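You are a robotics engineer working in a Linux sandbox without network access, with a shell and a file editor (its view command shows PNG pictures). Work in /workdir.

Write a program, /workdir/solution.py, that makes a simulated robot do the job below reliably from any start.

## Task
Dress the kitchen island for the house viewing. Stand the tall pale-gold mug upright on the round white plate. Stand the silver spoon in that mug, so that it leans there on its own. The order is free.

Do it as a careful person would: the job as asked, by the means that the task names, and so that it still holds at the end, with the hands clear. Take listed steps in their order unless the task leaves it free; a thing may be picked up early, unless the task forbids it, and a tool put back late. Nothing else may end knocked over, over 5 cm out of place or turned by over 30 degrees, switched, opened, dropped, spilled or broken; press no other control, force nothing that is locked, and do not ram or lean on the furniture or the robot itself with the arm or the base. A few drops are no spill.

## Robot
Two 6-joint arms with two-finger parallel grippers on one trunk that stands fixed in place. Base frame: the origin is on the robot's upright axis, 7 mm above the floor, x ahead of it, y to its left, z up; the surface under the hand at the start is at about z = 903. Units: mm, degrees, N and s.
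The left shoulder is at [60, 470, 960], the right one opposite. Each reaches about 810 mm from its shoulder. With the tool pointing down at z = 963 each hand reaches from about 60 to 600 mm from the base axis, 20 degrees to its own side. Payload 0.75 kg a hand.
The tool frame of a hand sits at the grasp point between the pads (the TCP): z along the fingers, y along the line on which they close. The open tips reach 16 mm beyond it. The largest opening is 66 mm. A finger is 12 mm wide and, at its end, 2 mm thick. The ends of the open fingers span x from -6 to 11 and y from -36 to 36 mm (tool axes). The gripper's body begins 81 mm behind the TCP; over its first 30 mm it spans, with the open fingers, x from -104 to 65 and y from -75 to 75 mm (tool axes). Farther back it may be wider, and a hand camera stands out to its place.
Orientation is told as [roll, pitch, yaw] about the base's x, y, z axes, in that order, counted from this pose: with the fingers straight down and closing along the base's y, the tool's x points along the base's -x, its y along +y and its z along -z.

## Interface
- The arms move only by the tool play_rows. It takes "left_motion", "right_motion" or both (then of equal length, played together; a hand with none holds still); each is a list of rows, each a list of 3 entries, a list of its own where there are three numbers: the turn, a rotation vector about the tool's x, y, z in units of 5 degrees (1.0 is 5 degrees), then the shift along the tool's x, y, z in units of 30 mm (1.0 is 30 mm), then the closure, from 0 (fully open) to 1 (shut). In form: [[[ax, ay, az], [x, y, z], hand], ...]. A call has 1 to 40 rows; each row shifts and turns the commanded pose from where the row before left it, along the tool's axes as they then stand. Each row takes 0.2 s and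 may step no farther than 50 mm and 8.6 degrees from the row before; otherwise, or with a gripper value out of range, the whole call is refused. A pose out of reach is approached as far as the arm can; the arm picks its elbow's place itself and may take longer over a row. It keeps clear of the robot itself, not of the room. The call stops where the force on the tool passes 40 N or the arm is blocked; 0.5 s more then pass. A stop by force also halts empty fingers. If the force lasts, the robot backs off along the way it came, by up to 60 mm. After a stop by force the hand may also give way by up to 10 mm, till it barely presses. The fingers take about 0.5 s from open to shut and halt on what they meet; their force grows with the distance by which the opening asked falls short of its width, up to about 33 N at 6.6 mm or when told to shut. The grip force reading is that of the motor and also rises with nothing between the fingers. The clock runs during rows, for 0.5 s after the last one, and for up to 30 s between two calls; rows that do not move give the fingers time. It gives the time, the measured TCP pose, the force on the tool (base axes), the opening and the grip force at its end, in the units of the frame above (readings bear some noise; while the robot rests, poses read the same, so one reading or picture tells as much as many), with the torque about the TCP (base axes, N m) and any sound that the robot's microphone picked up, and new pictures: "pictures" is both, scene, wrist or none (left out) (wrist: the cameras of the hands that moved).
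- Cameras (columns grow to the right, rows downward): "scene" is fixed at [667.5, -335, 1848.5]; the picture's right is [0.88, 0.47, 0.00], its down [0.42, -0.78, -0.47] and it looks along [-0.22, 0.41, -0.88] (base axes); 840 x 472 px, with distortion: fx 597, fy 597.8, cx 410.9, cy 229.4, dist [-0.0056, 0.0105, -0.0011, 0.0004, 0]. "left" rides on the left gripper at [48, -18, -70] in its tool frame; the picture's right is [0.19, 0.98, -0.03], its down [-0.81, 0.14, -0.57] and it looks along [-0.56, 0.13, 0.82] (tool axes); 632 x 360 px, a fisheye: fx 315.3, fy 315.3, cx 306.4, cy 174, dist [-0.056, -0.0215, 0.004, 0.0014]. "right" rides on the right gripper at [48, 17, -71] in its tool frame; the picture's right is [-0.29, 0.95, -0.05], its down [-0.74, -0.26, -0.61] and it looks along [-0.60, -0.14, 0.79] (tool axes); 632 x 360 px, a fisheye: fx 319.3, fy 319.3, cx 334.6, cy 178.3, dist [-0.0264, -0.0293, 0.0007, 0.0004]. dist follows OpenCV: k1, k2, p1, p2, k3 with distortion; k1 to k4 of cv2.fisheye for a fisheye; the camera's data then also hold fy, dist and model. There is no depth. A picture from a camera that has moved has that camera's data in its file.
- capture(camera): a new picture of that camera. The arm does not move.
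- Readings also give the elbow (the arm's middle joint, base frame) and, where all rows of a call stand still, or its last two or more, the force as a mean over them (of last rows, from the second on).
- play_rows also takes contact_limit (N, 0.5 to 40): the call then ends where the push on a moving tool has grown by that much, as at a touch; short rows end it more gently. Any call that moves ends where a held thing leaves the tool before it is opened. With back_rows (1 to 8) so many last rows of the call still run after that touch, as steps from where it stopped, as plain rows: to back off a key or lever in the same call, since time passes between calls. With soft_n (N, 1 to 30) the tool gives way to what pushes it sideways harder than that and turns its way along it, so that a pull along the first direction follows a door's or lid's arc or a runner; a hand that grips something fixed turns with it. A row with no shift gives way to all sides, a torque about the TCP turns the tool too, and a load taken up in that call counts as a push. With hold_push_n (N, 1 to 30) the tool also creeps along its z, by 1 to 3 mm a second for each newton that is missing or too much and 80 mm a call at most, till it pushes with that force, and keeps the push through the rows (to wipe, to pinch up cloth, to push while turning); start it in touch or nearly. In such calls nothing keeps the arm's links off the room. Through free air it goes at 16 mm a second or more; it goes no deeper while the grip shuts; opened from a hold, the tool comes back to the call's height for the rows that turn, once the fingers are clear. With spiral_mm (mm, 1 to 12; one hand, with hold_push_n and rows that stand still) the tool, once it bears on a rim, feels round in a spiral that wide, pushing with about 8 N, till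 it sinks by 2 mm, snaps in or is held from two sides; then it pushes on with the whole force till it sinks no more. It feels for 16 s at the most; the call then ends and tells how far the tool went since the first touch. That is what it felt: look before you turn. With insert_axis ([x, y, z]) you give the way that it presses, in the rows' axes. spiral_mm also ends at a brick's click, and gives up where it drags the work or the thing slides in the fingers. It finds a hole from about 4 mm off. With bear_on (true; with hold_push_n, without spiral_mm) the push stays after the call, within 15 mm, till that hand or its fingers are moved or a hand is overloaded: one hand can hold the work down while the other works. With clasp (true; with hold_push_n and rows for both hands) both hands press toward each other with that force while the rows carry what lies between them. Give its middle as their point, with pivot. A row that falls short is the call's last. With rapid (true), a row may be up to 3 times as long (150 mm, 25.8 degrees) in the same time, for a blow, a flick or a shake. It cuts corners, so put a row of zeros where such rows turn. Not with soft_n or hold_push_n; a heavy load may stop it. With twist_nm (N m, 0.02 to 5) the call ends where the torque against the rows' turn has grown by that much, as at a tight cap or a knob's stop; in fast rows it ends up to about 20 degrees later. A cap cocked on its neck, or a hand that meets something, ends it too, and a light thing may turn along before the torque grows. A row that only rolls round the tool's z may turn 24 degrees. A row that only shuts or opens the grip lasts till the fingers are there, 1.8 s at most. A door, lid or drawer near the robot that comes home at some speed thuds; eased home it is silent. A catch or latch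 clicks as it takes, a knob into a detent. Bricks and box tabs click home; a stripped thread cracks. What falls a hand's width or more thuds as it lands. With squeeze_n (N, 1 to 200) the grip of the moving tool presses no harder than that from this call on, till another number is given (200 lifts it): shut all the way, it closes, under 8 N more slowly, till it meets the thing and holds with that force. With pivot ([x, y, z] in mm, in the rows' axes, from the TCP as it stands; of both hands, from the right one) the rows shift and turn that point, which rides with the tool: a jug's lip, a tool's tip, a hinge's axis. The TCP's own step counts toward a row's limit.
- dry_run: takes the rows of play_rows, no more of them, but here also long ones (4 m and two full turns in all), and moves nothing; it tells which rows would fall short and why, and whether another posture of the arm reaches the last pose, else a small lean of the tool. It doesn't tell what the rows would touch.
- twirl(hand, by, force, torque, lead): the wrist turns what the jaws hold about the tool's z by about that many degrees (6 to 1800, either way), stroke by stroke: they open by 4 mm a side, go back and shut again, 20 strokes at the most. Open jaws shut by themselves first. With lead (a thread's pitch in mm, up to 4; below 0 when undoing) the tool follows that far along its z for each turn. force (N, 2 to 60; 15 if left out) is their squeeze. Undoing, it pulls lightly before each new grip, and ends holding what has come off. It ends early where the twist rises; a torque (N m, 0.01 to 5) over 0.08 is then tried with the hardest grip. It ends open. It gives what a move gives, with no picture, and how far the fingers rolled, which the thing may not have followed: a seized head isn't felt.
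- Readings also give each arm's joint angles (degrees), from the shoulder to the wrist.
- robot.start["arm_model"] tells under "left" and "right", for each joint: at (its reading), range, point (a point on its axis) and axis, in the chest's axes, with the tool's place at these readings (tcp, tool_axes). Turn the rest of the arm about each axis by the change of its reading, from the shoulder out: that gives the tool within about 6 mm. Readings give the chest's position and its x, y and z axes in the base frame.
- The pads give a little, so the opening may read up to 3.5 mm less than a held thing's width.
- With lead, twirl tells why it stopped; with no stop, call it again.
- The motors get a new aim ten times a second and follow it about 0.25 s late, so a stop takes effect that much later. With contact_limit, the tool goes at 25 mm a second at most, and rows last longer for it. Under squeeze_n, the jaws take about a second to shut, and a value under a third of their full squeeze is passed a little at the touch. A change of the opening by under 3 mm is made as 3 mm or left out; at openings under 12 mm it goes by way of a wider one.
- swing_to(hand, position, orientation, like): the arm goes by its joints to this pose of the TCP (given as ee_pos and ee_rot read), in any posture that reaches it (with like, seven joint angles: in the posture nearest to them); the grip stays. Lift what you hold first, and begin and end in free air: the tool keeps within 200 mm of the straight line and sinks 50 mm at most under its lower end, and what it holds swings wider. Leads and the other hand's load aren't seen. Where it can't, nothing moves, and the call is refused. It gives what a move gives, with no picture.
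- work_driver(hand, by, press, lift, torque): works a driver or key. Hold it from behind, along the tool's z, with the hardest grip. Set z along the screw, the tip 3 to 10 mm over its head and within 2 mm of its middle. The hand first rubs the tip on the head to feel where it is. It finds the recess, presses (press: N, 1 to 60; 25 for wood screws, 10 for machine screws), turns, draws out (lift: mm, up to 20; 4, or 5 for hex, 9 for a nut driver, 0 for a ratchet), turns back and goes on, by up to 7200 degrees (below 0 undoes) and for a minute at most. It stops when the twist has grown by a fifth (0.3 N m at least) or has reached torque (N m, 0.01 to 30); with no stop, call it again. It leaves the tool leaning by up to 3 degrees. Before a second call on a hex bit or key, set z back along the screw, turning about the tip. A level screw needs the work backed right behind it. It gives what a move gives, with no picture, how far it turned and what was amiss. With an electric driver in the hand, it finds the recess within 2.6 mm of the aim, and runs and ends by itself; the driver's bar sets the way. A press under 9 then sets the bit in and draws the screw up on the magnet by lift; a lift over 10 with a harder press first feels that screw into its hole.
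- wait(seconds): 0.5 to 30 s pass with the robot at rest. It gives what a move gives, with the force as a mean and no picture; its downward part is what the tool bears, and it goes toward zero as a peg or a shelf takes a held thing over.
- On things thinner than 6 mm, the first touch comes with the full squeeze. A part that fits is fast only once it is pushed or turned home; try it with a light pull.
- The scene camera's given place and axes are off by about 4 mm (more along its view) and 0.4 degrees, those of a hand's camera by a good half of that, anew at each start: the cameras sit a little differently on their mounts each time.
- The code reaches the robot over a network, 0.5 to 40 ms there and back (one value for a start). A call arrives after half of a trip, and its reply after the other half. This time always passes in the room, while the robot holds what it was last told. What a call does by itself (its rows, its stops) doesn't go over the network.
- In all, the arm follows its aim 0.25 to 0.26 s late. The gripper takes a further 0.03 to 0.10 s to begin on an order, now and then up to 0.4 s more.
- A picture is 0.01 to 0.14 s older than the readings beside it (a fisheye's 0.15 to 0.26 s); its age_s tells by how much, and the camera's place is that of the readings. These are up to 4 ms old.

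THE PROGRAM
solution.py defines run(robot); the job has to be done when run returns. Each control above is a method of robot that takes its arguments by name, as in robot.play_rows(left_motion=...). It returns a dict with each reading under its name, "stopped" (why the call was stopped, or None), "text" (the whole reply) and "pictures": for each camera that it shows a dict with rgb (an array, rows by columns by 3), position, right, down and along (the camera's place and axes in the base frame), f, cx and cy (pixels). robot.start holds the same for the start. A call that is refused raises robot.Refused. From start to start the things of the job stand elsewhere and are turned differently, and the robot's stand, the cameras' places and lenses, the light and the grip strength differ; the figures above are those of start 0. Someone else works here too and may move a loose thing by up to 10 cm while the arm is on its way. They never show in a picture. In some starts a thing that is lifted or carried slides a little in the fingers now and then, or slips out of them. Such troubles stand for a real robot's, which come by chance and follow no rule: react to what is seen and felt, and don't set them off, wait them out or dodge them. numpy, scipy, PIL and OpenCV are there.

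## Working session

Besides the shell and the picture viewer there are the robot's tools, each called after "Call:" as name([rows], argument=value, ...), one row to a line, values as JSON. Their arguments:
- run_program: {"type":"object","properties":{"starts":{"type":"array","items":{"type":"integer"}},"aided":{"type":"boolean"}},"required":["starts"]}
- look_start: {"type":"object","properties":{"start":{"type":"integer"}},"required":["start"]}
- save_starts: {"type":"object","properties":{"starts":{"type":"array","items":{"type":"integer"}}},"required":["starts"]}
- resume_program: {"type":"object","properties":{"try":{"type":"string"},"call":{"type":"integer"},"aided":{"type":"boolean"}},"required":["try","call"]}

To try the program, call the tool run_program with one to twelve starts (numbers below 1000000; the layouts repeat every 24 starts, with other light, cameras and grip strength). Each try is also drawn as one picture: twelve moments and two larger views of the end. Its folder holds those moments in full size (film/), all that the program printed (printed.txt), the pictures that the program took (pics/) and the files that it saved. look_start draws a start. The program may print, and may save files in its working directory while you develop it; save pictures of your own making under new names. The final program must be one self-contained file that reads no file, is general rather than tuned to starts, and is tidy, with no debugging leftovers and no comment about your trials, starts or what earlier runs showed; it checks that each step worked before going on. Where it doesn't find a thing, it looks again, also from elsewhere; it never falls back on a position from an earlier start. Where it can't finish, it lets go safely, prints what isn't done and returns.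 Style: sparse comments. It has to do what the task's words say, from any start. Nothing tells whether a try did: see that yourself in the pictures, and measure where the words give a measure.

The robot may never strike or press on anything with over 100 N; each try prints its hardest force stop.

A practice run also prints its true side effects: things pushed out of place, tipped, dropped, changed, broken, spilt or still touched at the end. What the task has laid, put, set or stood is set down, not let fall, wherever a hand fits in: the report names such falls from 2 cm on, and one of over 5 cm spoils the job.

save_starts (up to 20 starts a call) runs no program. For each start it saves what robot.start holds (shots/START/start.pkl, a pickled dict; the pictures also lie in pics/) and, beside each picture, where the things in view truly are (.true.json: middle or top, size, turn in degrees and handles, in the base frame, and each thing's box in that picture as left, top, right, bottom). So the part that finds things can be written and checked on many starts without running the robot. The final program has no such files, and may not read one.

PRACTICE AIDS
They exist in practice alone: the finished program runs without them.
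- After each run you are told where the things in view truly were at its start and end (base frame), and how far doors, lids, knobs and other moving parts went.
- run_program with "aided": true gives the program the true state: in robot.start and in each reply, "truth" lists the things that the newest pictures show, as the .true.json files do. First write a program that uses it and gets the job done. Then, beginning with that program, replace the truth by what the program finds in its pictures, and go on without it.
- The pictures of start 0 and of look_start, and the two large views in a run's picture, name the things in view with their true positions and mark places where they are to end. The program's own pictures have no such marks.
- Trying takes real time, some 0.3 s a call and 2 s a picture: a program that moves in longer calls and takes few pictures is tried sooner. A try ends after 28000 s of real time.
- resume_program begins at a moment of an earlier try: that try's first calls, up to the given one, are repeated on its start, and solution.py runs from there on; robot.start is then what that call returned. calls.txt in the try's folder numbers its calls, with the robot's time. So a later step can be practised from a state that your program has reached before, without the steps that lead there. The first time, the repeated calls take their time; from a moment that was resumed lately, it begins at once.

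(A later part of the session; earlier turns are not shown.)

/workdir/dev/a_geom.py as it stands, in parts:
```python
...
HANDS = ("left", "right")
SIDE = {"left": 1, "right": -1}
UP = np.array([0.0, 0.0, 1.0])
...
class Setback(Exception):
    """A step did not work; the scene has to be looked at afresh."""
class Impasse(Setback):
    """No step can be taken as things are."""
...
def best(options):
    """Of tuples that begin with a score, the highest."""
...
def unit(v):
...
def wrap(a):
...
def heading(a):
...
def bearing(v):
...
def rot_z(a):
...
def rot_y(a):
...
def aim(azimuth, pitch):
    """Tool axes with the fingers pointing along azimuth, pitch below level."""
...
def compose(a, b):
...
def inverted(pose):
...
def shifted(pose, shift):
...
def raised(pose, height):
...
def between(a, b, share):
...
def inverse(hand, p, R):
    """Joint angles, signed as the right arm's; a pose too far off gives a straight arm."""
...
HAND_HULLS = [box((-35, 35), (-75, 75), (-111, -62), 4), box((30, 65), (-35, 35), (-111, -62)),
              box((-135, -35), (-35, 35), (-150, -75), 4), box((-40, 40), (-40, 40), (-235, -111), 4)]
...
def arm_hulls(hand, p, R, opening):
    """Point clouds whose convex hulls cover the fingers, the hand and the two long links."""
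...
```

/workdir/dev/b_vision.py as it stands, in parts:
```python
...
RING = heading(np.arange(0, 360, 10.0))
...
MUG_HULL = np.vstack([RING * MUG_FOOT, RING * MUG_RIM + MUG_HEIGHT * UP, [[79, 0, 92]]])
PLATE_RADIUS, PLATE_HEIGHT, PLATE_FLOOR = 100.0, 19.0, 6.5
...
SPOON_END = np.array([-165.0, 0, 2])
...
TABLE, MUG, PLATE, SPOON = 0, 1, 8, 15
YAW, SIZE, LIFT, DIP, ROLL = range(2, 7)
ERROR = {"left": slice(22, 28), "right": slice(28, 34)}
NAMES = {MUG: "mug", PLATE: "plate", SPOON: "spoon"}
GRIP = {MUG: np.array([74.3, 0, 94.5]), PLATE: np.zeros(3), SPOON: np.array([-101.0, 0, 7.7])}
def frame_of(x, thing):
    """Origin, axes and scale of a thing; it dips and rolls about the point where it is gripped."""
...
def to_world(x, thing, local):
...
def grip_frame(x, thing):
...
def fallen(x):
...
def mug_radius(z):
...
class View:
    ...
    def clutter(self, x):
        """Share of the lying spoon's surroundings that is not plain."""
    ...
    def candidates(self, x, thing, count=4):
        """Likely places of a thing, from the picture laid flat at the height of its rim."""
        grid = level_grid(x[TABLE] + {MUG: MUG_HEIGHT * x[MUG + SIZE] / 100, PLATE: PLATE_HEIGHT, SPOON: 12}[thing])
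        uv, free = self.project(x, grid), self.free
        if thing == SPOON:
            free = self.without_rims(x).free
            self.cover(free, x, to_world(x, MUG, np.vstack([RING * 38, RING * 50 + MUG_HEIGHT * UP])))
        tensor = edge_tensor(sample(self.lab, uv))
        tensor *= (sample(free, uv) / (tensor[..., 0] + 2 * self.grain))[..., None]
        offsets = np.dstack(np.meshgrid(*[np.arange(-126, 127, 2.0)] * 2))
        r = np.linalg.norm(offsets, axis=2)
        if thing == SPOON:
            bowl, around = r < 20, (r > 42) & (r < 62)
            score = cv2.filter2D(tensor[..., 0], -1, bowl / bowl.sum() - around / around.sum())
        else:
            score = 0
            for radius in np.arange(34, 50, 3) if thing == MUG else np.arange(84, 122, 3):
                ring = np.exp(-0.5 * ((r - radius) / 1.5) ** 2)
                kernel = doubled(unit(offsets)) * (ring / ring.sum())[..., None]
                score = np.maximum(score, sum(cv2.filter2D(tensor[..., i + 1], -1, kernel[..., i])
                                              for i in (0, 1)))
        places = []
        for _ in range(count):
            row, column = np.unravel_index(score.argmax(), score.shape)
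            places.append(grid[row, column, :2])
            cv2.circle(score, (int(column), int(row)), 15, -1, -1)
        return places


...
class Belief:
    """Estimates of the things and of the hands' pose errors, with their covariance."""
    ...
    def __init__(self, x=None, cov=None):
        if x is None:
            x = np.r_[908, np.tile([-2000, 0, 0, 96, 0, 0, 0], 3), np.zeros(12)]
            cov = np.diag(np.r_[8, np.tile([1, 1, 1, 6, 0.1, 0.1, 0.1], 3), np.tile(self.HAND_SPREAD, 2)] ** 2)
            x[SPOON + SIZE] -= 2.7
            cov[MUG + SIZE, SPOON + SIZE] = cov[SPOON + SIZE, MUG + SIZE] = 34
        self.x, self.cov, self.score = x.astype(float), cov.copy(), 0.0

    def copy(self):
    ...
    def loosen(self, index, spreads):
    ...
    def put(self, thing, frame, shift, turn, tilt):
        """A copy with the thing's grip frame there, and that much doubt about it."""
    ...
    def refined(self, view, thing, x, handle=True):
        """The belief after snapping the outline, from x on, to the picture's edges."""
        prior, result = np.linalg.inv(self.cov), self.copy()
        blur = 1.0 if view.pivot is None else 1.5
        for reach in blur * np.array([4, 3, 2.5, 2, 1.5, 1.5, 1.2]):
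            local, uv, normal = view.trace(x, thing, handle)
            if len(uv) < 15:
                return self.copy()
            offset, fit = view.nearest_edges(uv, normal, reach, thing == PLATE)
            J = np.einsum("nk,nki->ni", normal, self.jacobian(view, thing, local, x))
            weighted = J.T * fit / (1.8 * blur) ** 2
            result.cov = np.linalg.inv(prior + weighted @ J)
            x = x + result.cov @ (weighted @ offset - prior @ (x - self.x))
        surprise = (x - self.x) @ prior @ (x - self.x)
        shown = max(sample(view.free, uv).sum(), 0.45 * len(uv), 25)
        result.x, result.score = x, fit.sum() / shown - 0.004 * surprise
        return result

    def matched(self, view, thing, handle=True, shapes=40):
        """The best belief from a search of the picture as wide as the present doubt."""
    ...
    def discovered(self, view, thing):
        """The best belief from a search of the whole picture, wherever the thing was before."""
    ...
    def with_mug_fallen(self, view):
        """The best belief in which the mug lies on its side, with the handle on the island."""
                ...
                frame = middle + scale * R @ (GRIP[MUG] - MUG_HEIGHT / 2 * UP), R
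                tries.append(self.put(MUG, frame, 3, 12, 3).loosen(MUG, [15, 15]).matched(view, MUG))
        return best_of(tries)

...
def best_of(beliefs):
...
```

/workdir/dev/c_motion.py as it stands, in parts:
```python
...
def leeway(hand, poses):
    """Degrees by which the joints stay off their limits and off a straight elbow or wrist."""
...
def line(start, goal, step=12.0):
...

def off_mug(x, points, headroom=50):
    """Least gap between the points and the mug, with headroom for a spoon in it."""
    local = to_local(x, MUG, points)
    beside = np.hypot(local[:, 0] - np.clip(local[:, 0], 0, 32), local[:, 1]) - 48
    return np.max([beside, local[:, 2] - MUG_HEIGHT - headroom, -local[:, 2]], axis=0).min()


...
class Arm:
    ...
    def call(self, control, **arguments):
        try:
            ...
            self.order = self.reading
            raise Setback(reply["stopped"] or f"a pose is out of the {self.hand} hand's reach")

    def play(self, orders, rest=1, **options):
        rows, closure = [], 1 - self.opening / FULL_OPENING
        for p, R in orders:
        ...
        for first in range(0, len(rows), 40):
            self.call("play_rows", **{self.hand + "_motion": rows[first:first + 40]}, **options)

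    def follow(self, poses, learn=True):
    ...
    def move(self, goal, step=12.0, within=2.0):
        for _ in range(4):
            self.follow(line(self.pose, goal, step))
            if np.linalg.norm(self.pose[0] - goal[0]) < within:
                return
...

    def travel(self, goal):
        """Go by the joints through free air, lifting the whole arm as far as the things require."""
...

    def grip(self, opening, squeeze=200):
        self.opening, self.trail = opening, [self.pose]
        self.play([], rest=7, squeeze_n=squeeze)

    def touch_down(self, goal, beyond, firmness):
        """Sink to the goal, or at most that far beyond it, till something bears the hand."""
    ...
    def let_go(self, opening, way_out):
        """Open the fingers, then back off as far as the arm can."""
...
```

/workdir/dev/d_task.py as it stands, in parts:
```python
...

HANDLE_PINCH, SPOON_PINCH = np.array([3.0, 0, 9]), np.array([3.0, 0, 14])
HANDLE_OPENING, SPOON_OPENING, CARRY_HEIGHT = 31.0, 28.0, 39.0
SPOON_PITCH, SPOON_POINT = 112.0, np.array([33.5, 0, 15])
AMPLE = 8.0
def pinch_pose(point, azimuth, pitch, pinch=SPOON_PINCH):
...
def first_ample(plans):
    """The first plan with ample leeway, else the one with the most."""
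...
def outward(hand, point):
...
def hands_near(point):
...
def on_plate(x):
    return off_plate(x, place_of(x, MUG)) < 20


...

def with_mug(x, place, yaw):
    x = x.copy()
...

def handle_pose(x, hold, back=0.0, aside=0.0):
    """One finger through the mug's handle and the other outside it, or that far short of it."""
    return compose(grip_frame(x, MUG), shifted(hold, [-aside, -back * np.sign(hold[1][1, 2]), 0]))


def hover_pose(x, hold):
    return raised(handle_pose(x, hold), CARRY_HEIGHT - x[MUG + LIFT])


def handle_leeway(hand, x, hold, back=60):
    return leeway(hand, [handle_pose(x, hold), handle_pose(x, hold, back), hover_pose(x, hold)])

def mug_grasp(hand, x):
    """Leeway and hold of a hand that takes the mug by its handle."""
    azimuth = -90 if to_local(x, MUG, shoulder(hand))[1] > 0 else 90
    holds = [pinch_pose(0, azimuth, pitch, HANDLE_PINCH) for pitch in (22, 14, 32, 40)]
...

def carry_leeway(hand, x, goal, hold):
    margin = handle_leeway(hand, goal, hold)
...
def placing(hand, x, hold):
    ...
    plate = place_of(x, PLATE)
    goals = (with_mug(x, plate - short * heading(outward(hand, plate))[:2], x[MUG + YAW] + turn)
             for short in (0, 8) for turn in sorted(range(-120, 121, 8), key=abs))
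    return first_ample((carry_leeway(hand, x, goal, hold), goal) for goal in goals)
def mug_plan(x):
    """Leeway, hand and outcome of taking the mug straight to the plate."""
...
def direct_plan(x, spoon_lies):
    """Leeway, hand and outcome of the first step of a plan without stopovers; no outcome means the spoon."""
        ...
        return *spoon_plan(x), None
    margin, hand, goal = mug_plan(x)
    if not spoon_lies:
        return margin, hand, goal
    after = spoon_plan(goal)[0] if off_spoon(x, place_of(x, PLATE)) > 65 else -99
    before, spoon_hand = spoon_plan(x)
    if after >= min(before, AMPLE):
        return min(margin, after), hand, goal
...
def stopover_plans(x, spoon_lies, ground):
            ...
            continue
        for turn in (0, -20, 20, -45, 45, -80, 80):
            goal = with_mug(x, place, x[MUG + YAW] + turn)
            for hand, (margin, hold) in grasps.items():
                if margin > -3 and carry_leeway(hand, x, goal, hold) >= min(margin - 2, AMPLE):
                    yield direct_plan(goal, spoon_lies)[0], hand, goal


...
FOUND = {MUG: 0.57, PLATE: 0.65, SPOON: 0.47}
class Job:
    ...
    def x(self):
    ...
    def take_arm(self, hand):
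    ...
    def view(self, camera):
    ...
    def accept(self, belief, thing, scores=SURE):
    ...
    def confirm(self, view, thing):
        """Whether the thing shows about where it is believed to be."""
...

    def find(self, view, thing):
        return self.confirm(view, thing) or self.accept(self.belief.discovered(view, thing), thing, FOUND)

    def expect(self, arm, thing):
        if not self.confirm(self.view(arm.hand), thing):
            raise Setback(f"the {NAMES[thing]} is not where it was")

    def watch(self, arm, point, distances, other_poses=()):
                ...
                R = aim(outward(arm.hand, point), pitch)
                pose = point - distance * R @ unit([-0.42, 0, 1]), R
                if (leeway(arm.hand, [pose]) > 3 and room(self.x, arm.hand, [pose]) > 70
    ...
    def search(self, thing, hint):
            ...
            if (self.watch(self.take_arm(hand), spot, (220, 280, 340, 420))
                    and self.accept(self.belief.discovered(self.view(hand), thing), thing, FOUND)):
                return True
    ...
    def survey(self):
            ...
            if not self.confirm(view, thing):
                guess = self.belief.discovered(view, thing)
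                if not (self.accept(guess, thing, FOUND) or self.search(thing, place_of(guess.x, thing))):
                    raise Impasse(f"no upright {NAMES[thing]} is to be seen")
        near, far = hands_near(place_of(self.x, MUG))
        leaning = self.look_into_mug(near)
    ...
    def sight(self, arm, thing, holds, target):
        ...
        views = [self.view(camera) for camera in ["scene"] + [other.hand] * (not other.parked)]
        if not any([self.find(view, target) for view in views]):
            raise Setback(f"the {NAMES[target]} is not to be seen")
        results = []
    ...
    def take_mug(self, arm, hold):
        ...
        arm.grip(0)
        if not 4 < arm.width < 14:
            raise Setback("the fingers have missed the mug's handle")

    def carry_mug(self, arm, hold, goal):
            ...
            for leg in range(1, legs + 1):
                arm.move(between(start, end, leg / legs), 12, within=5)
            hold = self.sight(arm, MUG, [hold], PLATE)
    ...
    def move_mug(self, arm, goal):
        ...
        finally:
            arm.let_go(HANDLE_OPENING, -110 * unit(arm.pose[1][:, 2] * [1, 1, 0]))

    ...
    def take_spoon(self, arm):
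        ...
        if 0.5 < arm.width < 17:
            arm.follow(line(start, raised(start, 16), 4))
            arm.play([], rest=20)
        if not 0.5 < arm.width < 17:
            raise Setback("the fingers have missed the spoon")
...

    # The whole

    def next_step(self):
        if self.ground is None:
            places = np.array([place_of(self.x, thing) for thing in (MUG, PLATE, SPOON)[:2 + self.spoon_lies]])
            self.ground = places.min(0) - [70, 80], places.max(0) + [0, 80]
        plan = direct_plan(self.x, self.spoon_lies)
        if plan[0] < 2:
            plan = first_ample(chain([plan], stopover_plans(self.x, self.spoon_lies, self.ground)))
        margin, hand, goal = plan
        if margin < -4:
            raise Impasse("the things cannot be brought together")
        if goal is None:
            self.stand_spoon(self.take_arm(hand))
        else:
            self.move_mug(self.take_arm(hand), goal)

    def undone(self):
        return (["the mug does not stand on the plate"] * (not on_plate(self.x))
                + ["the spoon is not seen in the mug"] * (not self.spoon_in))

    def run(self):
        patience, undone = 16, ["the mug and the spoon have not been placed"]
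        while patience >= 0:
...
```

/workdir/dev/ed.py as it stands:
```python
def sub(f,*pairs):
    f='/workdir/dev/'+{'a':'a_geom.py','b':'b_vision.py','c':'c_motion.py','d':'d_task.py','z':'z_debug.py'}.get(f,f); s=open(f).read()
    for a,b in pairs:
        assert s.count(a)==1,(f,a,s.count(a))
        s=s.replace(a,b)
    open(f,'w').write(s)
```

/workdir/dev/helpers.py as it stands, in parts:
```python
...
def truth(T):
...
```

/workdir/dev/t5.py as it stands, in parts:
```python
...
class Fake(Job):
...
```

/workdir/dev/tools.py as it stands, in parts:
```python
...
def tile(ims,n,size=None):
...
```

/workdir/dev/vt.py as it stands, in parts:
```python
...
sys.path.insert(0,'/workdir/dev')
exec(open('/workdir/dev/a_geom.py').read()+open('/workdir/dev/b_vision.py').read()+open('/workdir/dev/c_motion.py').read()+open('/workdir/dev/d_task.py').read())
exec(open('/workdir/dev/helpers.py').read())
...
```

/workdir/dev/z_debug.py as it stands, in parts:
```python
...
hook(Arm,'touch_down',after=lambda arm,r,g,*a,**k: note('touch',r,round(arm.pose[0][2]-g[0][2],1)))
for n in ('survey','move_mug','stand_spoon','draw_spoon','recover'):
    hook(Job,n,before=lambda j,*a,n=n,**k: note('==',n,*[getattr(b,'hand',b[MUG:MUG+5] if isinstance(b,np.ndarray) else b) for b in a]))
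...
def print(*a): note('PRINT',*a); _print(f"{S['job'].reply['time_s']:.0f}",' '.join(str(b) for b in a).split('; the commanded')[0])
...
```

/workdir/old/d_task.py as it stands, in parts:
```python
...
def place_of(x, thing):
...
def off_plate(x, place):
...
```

View /tmp/o.png

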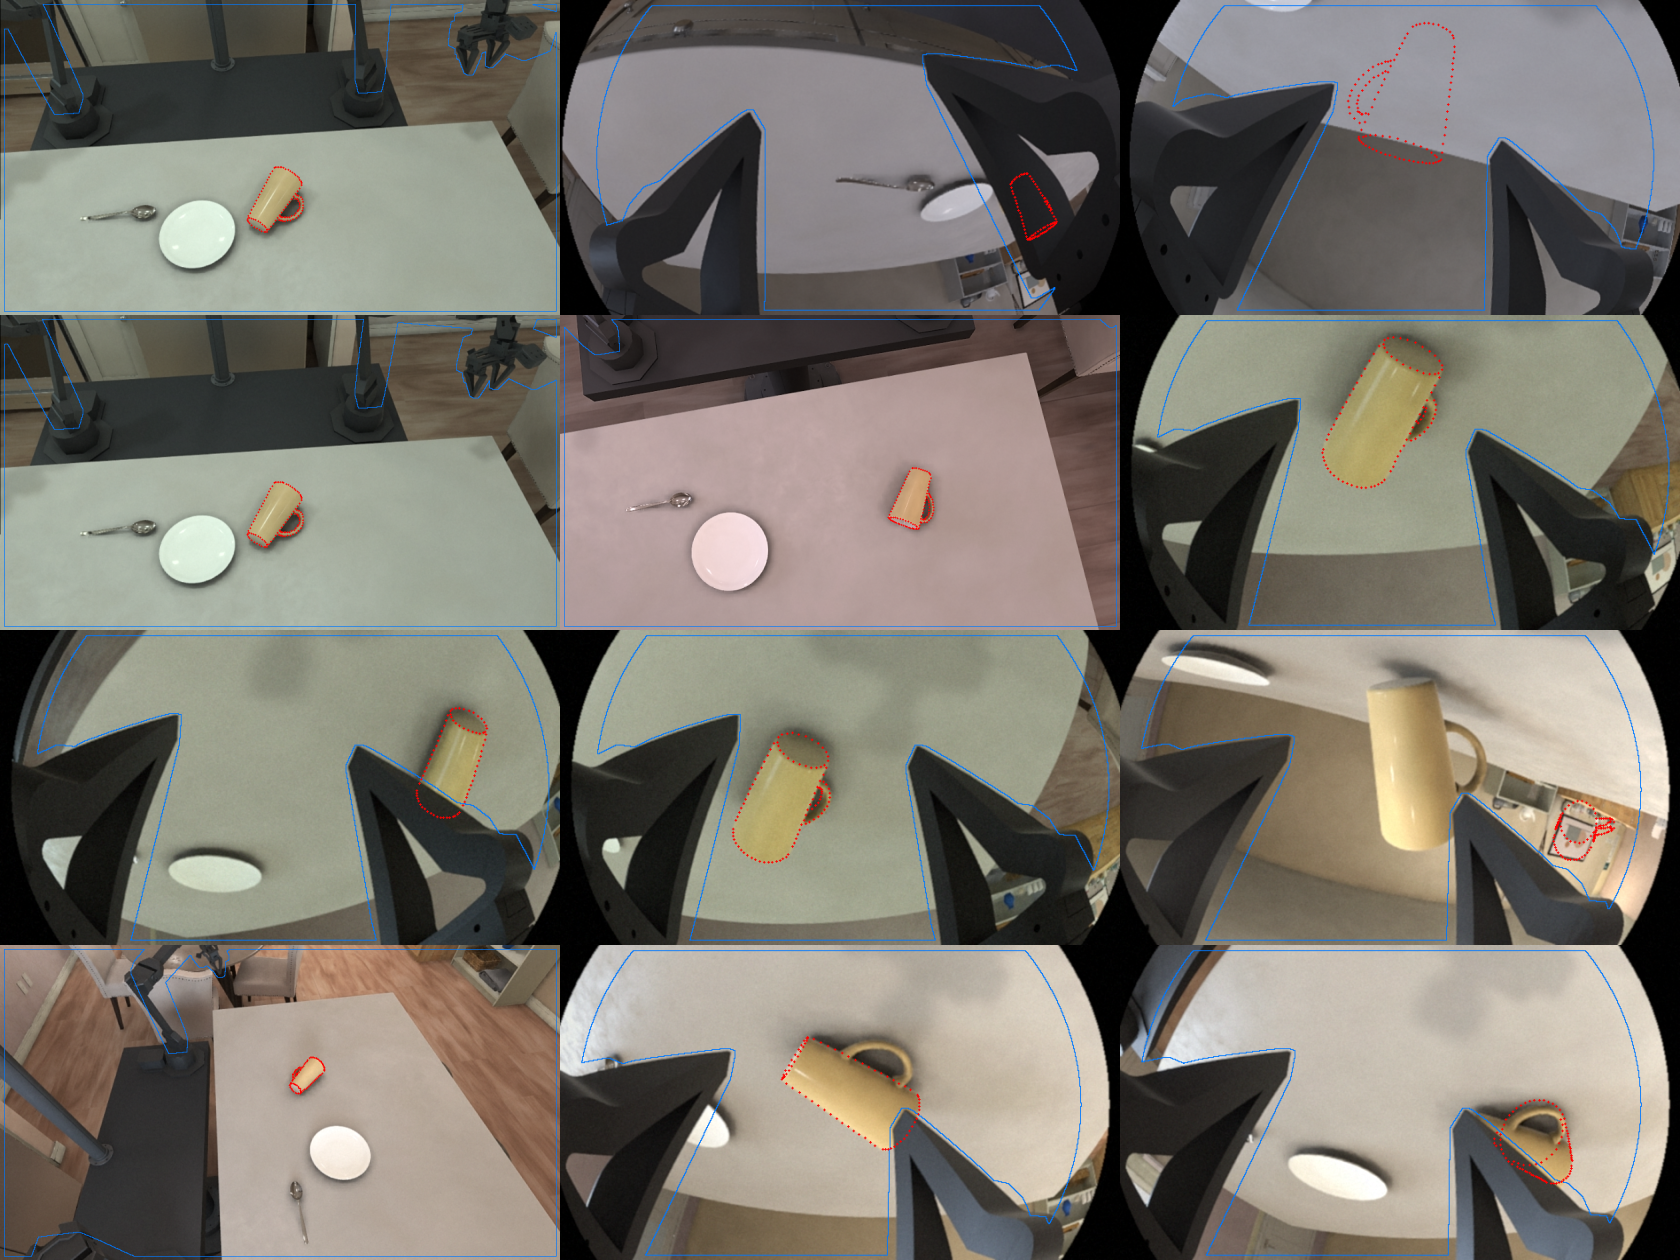

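```bash
cd /workdir && python3 - <<'EOF'
import sys; sys.path.insert(0,'dev')
from ed import sub
sub('b',
('self.x, self.cov, self.score = x.astype(float), cov.copy(), 0.0','self.x, self.cov, self.score, self.evidence = x.astype(float), cov.copy(), 0.0, 0.0'),
('''fit.sum() / shown - 0.004 * surprise
''','''fit.sum() / shown - 0.004 * surprise
        result.evidence = (result.score - 0.35) * shown
'''),
('''.loosen(MUG, [15, 15]).matched(view, MUG))
        return best_of(tries)''','''.loosen(MUG, [15, 15]).matched(view, MUG))
        return max(tries, key=lambda belief: belief.evidence)'''),
('''            if thing == SPOON:
                leap = np.linalg.norm(place - place_of(self.x, SPOON)) * (self.x[SPOON] > 0)
                tries[-1].score -= 0.5 * view.clutter(tries[-1].x) + max(leap - 300, 0) / 1500
''','''            if thing == SPOON:
                tries[-1].score -= 0.5 * view.clutter(tries[-1].x)
            if self.x[thing] > UNSEEN + 1:
                tries[-1].score -= max(np.linalg.norm(place - place_of(self.x, thing)) - 300, 0) / 1500
'''),
('np.tile([-2000, 0, 0, 96','np.tile([UNSEEN, 0, 0, 96'),
('NAMES = {MUG','UNSEEN = -2000\nNAMES = {MUG'))
sub('c',
('''def off_mug(x, points, headroom=50):''','''def off_mug(x, points, headroom=70, handle=32):'''),
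('np.clip(local[:, 0], 0, 32)','np.clip(local[:, 0], 0, handle)'),
('''            raise Setback(reply["stopped"] or f"a pose is out of the {self.hand} hand's reach")''',
'''            reason = reply["stopped"] or f"a pose is out of the {self.hand} hand's reach"
            strained = "force" in reason and inverse(self.hand, *self.order)[2] < 52
            raise (Strain if strained else Setback)(reason)'''),
('def play(self, orders, rest=1, **options):','def play(self, orders, rest=1):'),
('}, **options)','})'),
('''    def grip(self, opening, squeeze=200):''','''    def grip(self, opening):'''),
('rest=7, squeeze_n=squeeze','rest=5'),
('''            self.follow(line(self.pose, goal, step))
''','''            with suppress(Strain):
                self.follow(line(self.pose, goal, step))
'''))
sub('d',
('np.array([3.0, 0, 14])','np.array([3.0, 0, 10])'),
('''    return off_plate(x, place_of(x, MUG)) < 20''','''    return off_plate(x, place_of(x, MUG)) < 20 and not fallen(x)'''),
('''def handle_pose(x, hold, back=0.0, aside=0.0):
    """One finger through the mug's handle and the other outside it, or that far short of it."""
    return compose(grip_frame(x, MUG), shifted(hold, [-aside, -back * np.sign(hold[1][1, 2]), 0]))


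def hover_pose(x, hold):
    return raised(handle_pose(x, hold), CARRY_HEIGHT - x[MUG + LIFT])
''','''def way_out(hold, back, aside=0.0):
    """The shift, in the mug's frame, that takes the fingers off its rim or out of its handle."""
    if hold[0][2] > 30:
        return -back * hold[1][:, 2]
    return np.array([-aside, -back * np.sign(hold[1][1, 2]), 0])


def handle_pose(x, hold, back=0.0, aside=0.0):
    return compose(grip_frame(x, MUG), shifted(hold, way_out(hold, back, aside)))


def aloft(x, hold, pose):
    """The hand's pose, raised or lowered till the lowest point of the held mug is at carrying height."""
    grip, R = compose(pose, inverted(hold))
    lowest = grip[2] + ((MUG_HULL - GRIP[MUG]) @ R[2]).min() * x[MUG + SIZE] / 100
    return raised(pose, x[TABLE] + CARRY_HEIGHT - lowest)


def hover_pose(x, hold):
    return aloft(x, hold, handle_pose(x, hold))
'''),
('''def mug_grasp(hand, x):
    """Leeway and hold of a hand that takes the mug by its handle."""
''','''def rim_holds(x):
    """Holds on the upper half of the lying mug's rim, one finger inside, from its top down."""
    top = bearing(frame_of(x, MUG)[1][2])
    for pitch, angle, azimuth in product((40, 60), sorted(range(-105, 106, 15), key=abs), (90, -90)):
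        wall = rot_z(top + angle) @ [mug_radius(139) - 2, 0, 139] - GRIP[MUG]
        yield compose((wall * x[MUG + SIZE] / 100, rot_z(top + angle) @ rot_y(5)),
                      pinch_pose(0, azimuth, pitch, HANDLE_PINCH))


def mug_grasp(hand, x):
    """Leeway and hold of a hand that takes the mug by its handle or, if it lies, by its rim."""
    if fallen(x):
        return best((min(handle_leeway(hand, x, hold, 100), headway(x, handle_pose(x, hold)) - 12), hold)
                    for hold in rim_holds(x))
'''),
('''def carry_leeway(''','''def easy_yaw(hand, x, hold, place):
    """The mug's yaw at a new place for which the hand need not turn much."""
    return outward(hand, place) - bearing(hold[1][:, 2]) if fallen(x) else x[MUG + YAW]


def carry_leeway('''),
('''[:2], x[MUG + YAW] + turn)
''','''[:2], easy_yaw(hand, x, hold, plate) + turn)
'''),
('''def with_mug(''','''def headway(x, pose):
    """Height of the hand's body over the island and the plate."""
    points = pose[0] + np.vstack(HAND_HULLS) @ pose[1].T
    over_plate = np.linalg.norm(points[:, :2] - place_of(x, PLATE), axis=1) < PLATE_RADIUS + 20
    return (points[:, 2] - PLATE_HEIGHT * over_plate).min() - x[TABLE]


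def with_mug('''),
('''    margin, hand, goal = mug_plan(x)
    if not spoon_lies:
        return margin, hand, goal
''','''    margin, hand, goal = mug_plan(x)
    if not spoon_lies or margin < -AMPLE:
        return margin, hand, goal
'''),
('''    if after >= min(before, AMPLE):''','''    if after >= min(before, AMPLE) or fallen(x):'''),
('''        for turn in (0, -20, 20, -45, 45, -80, 80):
            goal = with_mug(x, place, x[MUG + YAW] + turn)
            for hand, (margin, hold) in grasps.items():
                if margin > -3 and carry_leeway(hand, x, goal, hold) >= min(margin - 2, AMPLE):
                    yield direct_plan(goal, spoon_lies)[0], hand, goal
''','''        for turn, (hand, (margin, hold)) in product((0, -20, 20, -45, 45, -80, 80), grasps.items()):
            goal = with_mug(x, place, easy_yaw(hand, x, hold, place) + turn)
            if margin > -3 and carry_leeway(hand, x, goal, hold) >= min(margin - 2, AMPLE):
                then = max(mug_grasp(h, goal)[0] for h in HANDS) if fallen(x) else direct_plan(goal, spoon_lies)[0]
                yield then, hand, goal


def drag_grasp(hand, x, thing):
    """Leeway and hold of a hand that pinches the handle of a lying thing from above, as steeply as it can."""
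    point, axes = grip_frame(x, thing)
    bar = axes[:, 2 if thing == MUG else 0]

    def plan(pitch, aside, side):
        along = aim(outward(hand, point) + aside, pitch)[:, 2]
        across = side * unit(np.cross(bar, along))
        R = np.c_[np.cross(across, along), across, along]
        pose = point - R @ SPOON_PINCH, R
        margin = min(leeway(hand, [pose, raised(pose, 45)]), headway(x, pose), 55 - 100 * abs(across[2]))
        if margin > -AMPLE:
            points = np.vstack(arm_hulls(hand, *pose, SPOON_OPENING))
            margin = min(margin, off_mug(x, points, 0, 0) + 8 if thing == MUG else off_mug(x, points, 0) - 8)
        return margin, compose(inverted((point, axes)), pose)

    return first_ample(plan(*choice) for choice in product((90, 75, 62, 52, 45), (0, -20, 20, -40, 40, -65, 65), (1, -1)))


def footprint(x, thing):
    spine = np.linspace(SPOON_END, SPOON_POINT, 11)
    hull = {MUG: np.vstack([MUG_HULL, RING * 37 + 76 * UP]), PLATE: RING * PLATE_RADIUS, SPOON: spine}[thing]
    return to_world(x, thing, hull)


def drag_plans(x, thing, others, ground):
    """Leeway, hand, hold and end pose of dragging a lying thing to where it can be taken, short ways first."""
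    point, axes = grip_frame(x, thing)
    shape = (footprint(x, thing) - point) @ axes
    obstacles = cKDTree(np.vstack([footprint(x, other)[:, :2] for other in others]))
    grasps = [(*drag_grasp(hand, x, thing), hand) for hand in hands_near(point)]
    moves = product(range(-200, 81, 40), range(-200, 201, 40), range(-125, 126, 25))
    for dx, dy, turn in sorted(moves, key=np.linalg.norm)[1:]:
        frame = point + [dx, dy, 0], rot_z(turn) @ axes
        stages = [(p + shape @ R.T)[:, :2] for p, R in (between((point, axes), frame, s / 4) for s in range(5))]
        gaps = [obstacles.query(stage)[0].min() for stage in stages]
        if min(gaps) < min(gaps[0] - 3, 20) or gaps[-1] < 25 or stages[-1][:, 0].mean() < ground[0][0]:
            continue
        goal = Belief(x, np.eye(len(x))).put(thing, frame, 1, 1, 1).x
        for margin, hold, hand in grasps:
            if margin > -4:
                end = compose(frame, hold)
                way = leeway(hand, line(compose((point, axes), hold), end, 40)) + max(AMPLE + 2 - margin, 0)
                yield min(way, way > 0 and TAKING[thing](hand, goal)[0] - 6), hand, hold, end


TAKING = {MUG: mug_grasp, SPOON: spoon_grasp}
'''),
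('''        if not any([self.find(view, target) for view in views]):
''','''        if not (any([self.confirm(view, target) for view in views]) or any(self.find(view, target) for view in views)):
'''),
('''    def find(self, view, thing):
        return self.confirm(view, thing) or self.accept(self.belief.discovered(view, thing), thing, FOUND)
''','''    def find(self, view, thing):
        return self.confirm(view, thing) or self.accept(self.belief.discovered(view, thing), thing, FOUND)

    def guess(self, view, thing):
        belief = self.belief.discovered(view, thing)
        return best_of([belief, self.belief.with_mug_fallen(view)]) if thing == MUG else belief
'''),
('self.accept(self.belief.discovered(self.view(hand), thing), thing, FOUND)','self.accept(self.guess(self.view(hand), thing), thing, FOUND)'),
('''                guess = self.belief.discovered(view, thing)
''','''                guess = self.guess(view, thing)
'''),
('''                    raise Impasse(f"no upright {NAMES[thing]} is to be seen")
''','''                    raise Impasse(f"the {NAMES[thing]} is not to be seen")
        if fallen(self.x):
            self.spoon_in, self.spoon_lies = False, self.accept(self.belief.discovered(view, SPOON), SPOON, FOUND)
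            return
'''),
('unit([-0.42, 0, 1])','unit([-0.45, 0.18 * SIDE[arm.hand], 1])'),
('''        if not 4 < arm.width < 14:
            raise Setback("the fingers have missed the mug's handle")''','''        if not (1.5 if fallen(self.x) else 4) < arm.width < 14:
            raise Setback("the fingers have missed the mug")'''),
('arm.move(between(start, end, leg / legs), 12, within=5)','arm.move(aloft(self.x, hold, between(start, end, leg / legs)), 12, within=5)'),
('-110 * unit(arm.pose[1][:, 2] * [1, 1, 0]))','arm.pose[1] @ hold[1].T @ way_out(hold, 110))'),
('''            arm.follow(line(start, raised(start, 16), 4))
            arm.play([], rest=20)
''','''            arm.follow(line(start, raised(start, 16), 4))
'''),
('''    # The whole
''','''    # The whole

    def drag(self, thing, arm, hold, end):
        """Slide a lying thing over the island by its handle."""
        def grasp(height):
            return raised(compose(grip_frame(self.x, thing), hold), height)

        arm.travel(shifted(grasp(50), -60 * grasp(0)[1][:, 2]))
        try:
            self.expect(arm, thing)
            arm.opening = SPOON_OPENING
            arm.move(grasp(42), within=6)
            self.expect(arm, thing)
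            arm.touch_down(grasp(0), 26, 10)
            arm.grip(0)
            if arm.width < 0.5:
                raise Setback(f"the fingers have missed the {NAMES[thing]}")
            height = arm.pose[0][2] + 6
            arm.move(raised(arm.pose, 6), 4, within=5)
            arm.move(raised(end, height - end[0][2]), 7, within=8)
        finally:
            arm.let_go(SPOON_OPENING, 60 * UP - 50 * arm.pose[1][:, 2])
'''),
('''        plan = direct_plan(self.x, self.spoon_lies)
''','''        things = (MUG, PLATE, SPOON)[:2 + self.spoon_lies]
        lying = MUG if fallen(self.x) else SPOON
        if lying in things and max(TAKING[lying](hand, self.x)[0] for hand in HANDS) < 2:
            plan = first_ample(chain([(-4,)], drag_plans(self.x, lying, set(things) - {lying}, self.ground)))
            if plan[0] > -4:
                return self.drag(lying, self.take_arm(plan[1]), *plan[2:])
        plan = direct_plan(self.x, self.spoon_lies)
'''))
s=open('dev/d_task.py').read().replace('handle_pose','mug_pose').replace('handle_leeway','mug_leeway').replace('HANDLE_OPENING','MUG_OPENING').replace('HANDLE_PINCH','MUG_PINCH')
open('dev/d_task.py','w').write(s)
sub('z',("'draw_spoon','recover'","'drag'"))
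s=open('dev/t5.py').read()
s=s[:s.index('def go(')]+'''    def drag(s,th,h,hold,end):
        s.belief=s.belief.put(th,compose(end,inverted(hold)),1,1,1); s.out.append(f'{h[0]}:drag{NAMES[th]}{np.int_(s.x[th:th+3])}')
def lying(b,place,phi,side):
    R=rot_z(phi)@rot_y(84.7)@rot_z(63*side); s=b.x[MUG+SIZE]/100
    return b.put(MUG,(np.r_[place,b.x[TABLE]+36.5*s]+s*R@(GRIP[MUG]-76*UP),R),1,1,1).x
def go(n,kind=None,seed=None):
    j=Fake(truth(json.load(open(f'shots/{n}/pics/000_scene.true.json'))['things'])); t0=time.time(); j.low=9; ok=False
    if kind:
        g=np.random.default_rng(seed); th={'m':MUG,'f':MUG,'F':MUG,'s':SPOON,'S':SPOON,'p':PLATE}[kind]; x0=j.x.copy()
        while 1:
            a=g.uniform(0,360); x=x0.copy(); x[th:th+2]+=g.uniform(55,200 if kind=='S' else 100)*heading(a)[:2]; x[th+2]+=g.uniform(-1,1)*(180 if kind=='S' else 15)
            if kind in 'fF':
                phi=a+g.normal(0,15 if kind=='f' else 500); x=lying(j.belief,x[1:3]+90*heading(phi)[:2],phi,np.sign(np.cos(np.radians(phi))) if kind=='f' else g.choice([-1,1]))
            F={t:footprint(x,t)[:,:2] for t in (MUG,PLATE,SPOON)}
            if F[th][:,0].mean()>385 and min(cKDTree(F[t]).query(F[th])[0].min() for t in F if t!=th)>12 and min(off_plate(x,F[t].mean(0)) for t in (MUG,SPOON))>105: break
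        j.belief.x=x; j.out.append(f'{NAMES[th]}{np.int_(F[th].mean(0))}{int(wrap(phi if kind in "fF" else x[th+2]))}/{int(bearing(frame_of(x,th)[1][:,0]))}')
    try:
        for i in range(9):
            if j.spoon_in and on_plate(j.x): ok=True; break
            j.next_step()
    except Setback as e: j.out.append('IMPASSE')
    if kind is None or not ok or j.low<-2 or time.time()-t0>25: print(n,*j.out,round(time.time()-t0,1),flush=True)
    return ok
if __name__=='__main__':
  if len(sys.argv)>1:
    from multiprocessing import Pool
    for k in sys.argv[2]: print(k,np.mean(Pool(2).starmap(go,[(i%24,k,i) for i in range(int(sys.argv[1]))],1)))
  else:
    for n in range(24): go(n)
'''
open('dev/t5.py','w').write(s)
EOF
export OMP_NUM_THREADS=1; time python3 dev/t5.py 48 fms
```

```text
10 mug[706  96]-11/75 IMPASSE 0.5
21 mug[653  17]-5/81 IMPASSE 0.5
10 mug[739 148]8/95 IMPASSE 0.5
17 mug[400 188]139/52 IMPASSE 0.4
f 0.9166666666666666
m 1.0
s 1.0
real	0m57.770s
user	1m53.744s
sys	0m0.117s
```

```bash
cd /workdir && cat dev/mk.sh && wc -l dev/*.py && cat dev/a_geom.py
```

```text
#!/bin/bash
cd /workdir
cat dev/a_geom.py dev/b_vision.py dev/c_motion.py dev/d_task.py > solution.py
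[ "$1" = final ] || cat dev/helpers.py dev/z_debug.py $1 >> solution.py
python3 -m py_compile solution.py; rm -rf __pycache__
   161 dev/a_geom.py
   481 dev/b_vision.py
    55 dev/base0.py
   195 dev/c_motion.py
   600 dev/d_task.py
    18 dev/e1.py
    30 dev/e2.py
    24 dev/e3.py
    31 dev/e4.py
    30 dev/e5.py
    22 dev/e6.py
    11 dev/e7.py
     6 dev/ed.py
    22 dev/helpers.py
    30 dev/lagfit.py
    44 dev/shape.py
     7 dev/sheet.py
    19 dev/t1.py
    14 dev/t10.py
    17 dev/t2.py
    49 dev/t3.py
    37 dev/t4.py
    41 dev/t5.py
    48 dev/t6.py
    14 dev/t7.py
    25 dev/t8.py
    41 dev/t9.py
    16 dev/tools.py
     5 dev/vt.py
    29 dev/x1.py
    29 dev/x2.py
    14 dev/x3.py
    31 dev/x4.py
    28 dev/x5.py
    17 dev/x6.py
    66 dev/z_debug.py
  2307 total
"""Stand the mug on the plate and the spoon in the mug. Units: mm and degrees."""
import copy
from contextlib import suppress
from itertools import chain, product

import cv2
import numpy as np
from scipy.spatial import cKDTree
from scipy.spatial.transform import Rotation

HANDS = ("left", "right")
SIDE = {"left": 1, "right": -1}
UP = np.array([0.0, 0.0, 1.0])
TOOL_DOWN = np.diag([-1.0, 1.0, -1.0])
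UPPER_ARM, FOREARM, HAND, CRANK = 305.94, 300.0, 200.0, 11.31
FULL_OPENING = 66.0


class Setback(Exception):
    """A step did not work; the scene has to be looked at afresh."""


class Impasse(Setback):
    """No step can be taken as things are."""


class Strain(Setback):
    """A stop by force with a nearly straight arm, where the joints' friction reads as a push."""


def best(options):
    """Of tuples that begin with a score, the highest."""
    return max(options, key=lambda option: option[0])


# ---------------------------------------------------------------- geometry

def unit(v):
    v = np.asarray(v, float)
    return v / (np.linalg.norm(v, axis=-1, keepdims=True) + 1e-12)


def wrap(a):
    return (a + 180.0) % 360.0 - 180.0


def heading(a):
    a = np.radians(a)
    return np.stack([np.cos(a), np.sin(a), 0 * a], -1)


def bearing(v):
    return np.degrees(np.arctan2(v[1], v[0]))


def rot_z(a):
    c, s = np.cos(np.radians(a)), np.sin(np.radians(a))
    return np.array([[c, -s, 0], [s, c, 0], [0, 0, 1]])


def rot_y(a):
    c, s = np.cos(np.radians(a)), np.sin(np.radians(a))
    return np.array([[c, 0, s], [0, 1, 0], [-s, 0, c]])


def rot(v):
    return cv2.Rodrigues(np.radians(np.asarray(v, float)))[0]


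def rotvec(R):
    return Rotation.from_matrix(R).as_rotvec(degrees=True)


def aim(azimuth, pitch):
    """Tool axes with the fingers pointing along azimuth, pitch below level."""
    return rot_z(azimuth) @ rot_y(90 + pitch)


def compose(a, b):
    return a[0] + a[1] @ b[0], a[1] @ b[1]


def inverted(pose):
    return -pose[0] @ pose[1], pose[1].T


def shifted(pose, shift):
    return pose[0] + shift, pose[1]


def raised(pose, height):
    return shifted(pose, height * UP)


def between(a, b, share):
    return a[0] + share * (b[0] - a[0]), rot(share * rotvec(b[1] @ a[1].T)) @ a[1]


def apart(a, b):
    """Distance between two poses, with a degree counted as 3 mm."""
    return max(np.linalg.norm(b[0] - a[0]), 3 * np.linalg.norm(rotvec(b[1] @ a[1].T)))


def shoulder(hand):
    return np.array([60.0, 470.0 * SIDE[hand], 960.0])


def elbow(hand, q):
    return shoulder(hand) + UPPER_ARM * (rot_z(q[0]) @ rot_y(q[1] + CRANK))[:, 2]


def forward(hand, q):
    F = rot_z(q[0]) @ rot_y(q[1] + q[2])
    R = F @ rot_z(q[3]) @ rot_y(q[4]) @ rot_z(q[5])
    return elbow(hand, q) + FOREARM * F[:, 2] + HAND * R[:, 2], R


def inverse(hand, p, R):
    """Joint angles, signed as the right arm's; a pose too far off gives a straight arm."""
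    w = p - HAND * R[:, 2] - shoulder(hand)
    d = np.linalg.norm(w)
    lift, bend = np.degrees(np.arccos(np.clip(
        [(UPPER_ARM ** 2 + d * d - FOREARM ** 2) / (2 * UPPER_ARM * d),
         (d * d - UPPER_ARM ** 2 - FOREARM ** 2) / (2 * UPPER_ARM * FOREARM)], -1, 1)))
    q = [bearing(w), np.degrees(np.arccos(w[2] / d)) - lift - CRANK, bend + CRANK]
    W = (rot_z(q[0]) @ rot_y(q[1] + q[2])).T @ R
    return np.array(q + [bearing(W[:, 2]), np.degrees(np.arccos(np.clip(W[2, 2], -1, 1))),
                         bearing([-W[2, 0], W[2, 1]])])


def box(xs, ys, zs, n=3):
    axes = [np.linspace(lo, hi, n) for lo, hi in (xs, ys, zs)]
    return np.stack(np.meshgrid(*axes), -1).reshape(-1, 3)


FINGER_EDGES = np.linspace(box((-1.6, 8), (0, 2.1), (15, 15), 2)[::2],
                           box((-14, 15.1), (3.1, 17), (-20, -20), 2)[::2], 15, axis=1)
FINGER_HULLS = [np.vstack([*FINGER_EDGES, box((-20, 21), (3, 19), (-62, -40))]),
                np.vstack([box((-11, 18), (12, 22), (-45, -27)), box((-11, 18), (8, 27), (-40, -32))]),
                box((-3, 21), (3, 31), (-66, -42))]
HAND_HULLS = [box((-35, 35), (-75, 75), (-111, -62), 4), box((30, 65), (-35, 35), (-111, -62)),
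              box((-135, -35), (-35, 35), (-150, -75), 4), box((-40, 40), (-40, 40), (-235, -111), 4)]


def on_both_fingers(points, opening):
    return [(points + [0, opening / 2, 0]) * [1, side, 1] for side in (1, -1)]


def finger_hulls(opening):
    return [hull for part in FINGER_HULLS for hull in on_both_fingers(part, opening)]


def arm_hulls(hand, p, R, opening):
    """Point clouds whose convex hulls cover the fingers, the hand and the two long links."""
    hulls = [p + h @ R.T for h in finger_hulls(opening) + HAND_HULLS]
    joints = [p - HAND * R[:, 2], elbow(hand, inverse(hand, p, R)), shoulder(hand)]
    girth = box((-30, 30), (-30, 30), (-30, 30), 2)
    return hulls + [(np.linspace(a, b, 7)[:, None] + girth).reshape(-1, 3)
                    for a, b in zip(joints, joints[1:])]
```

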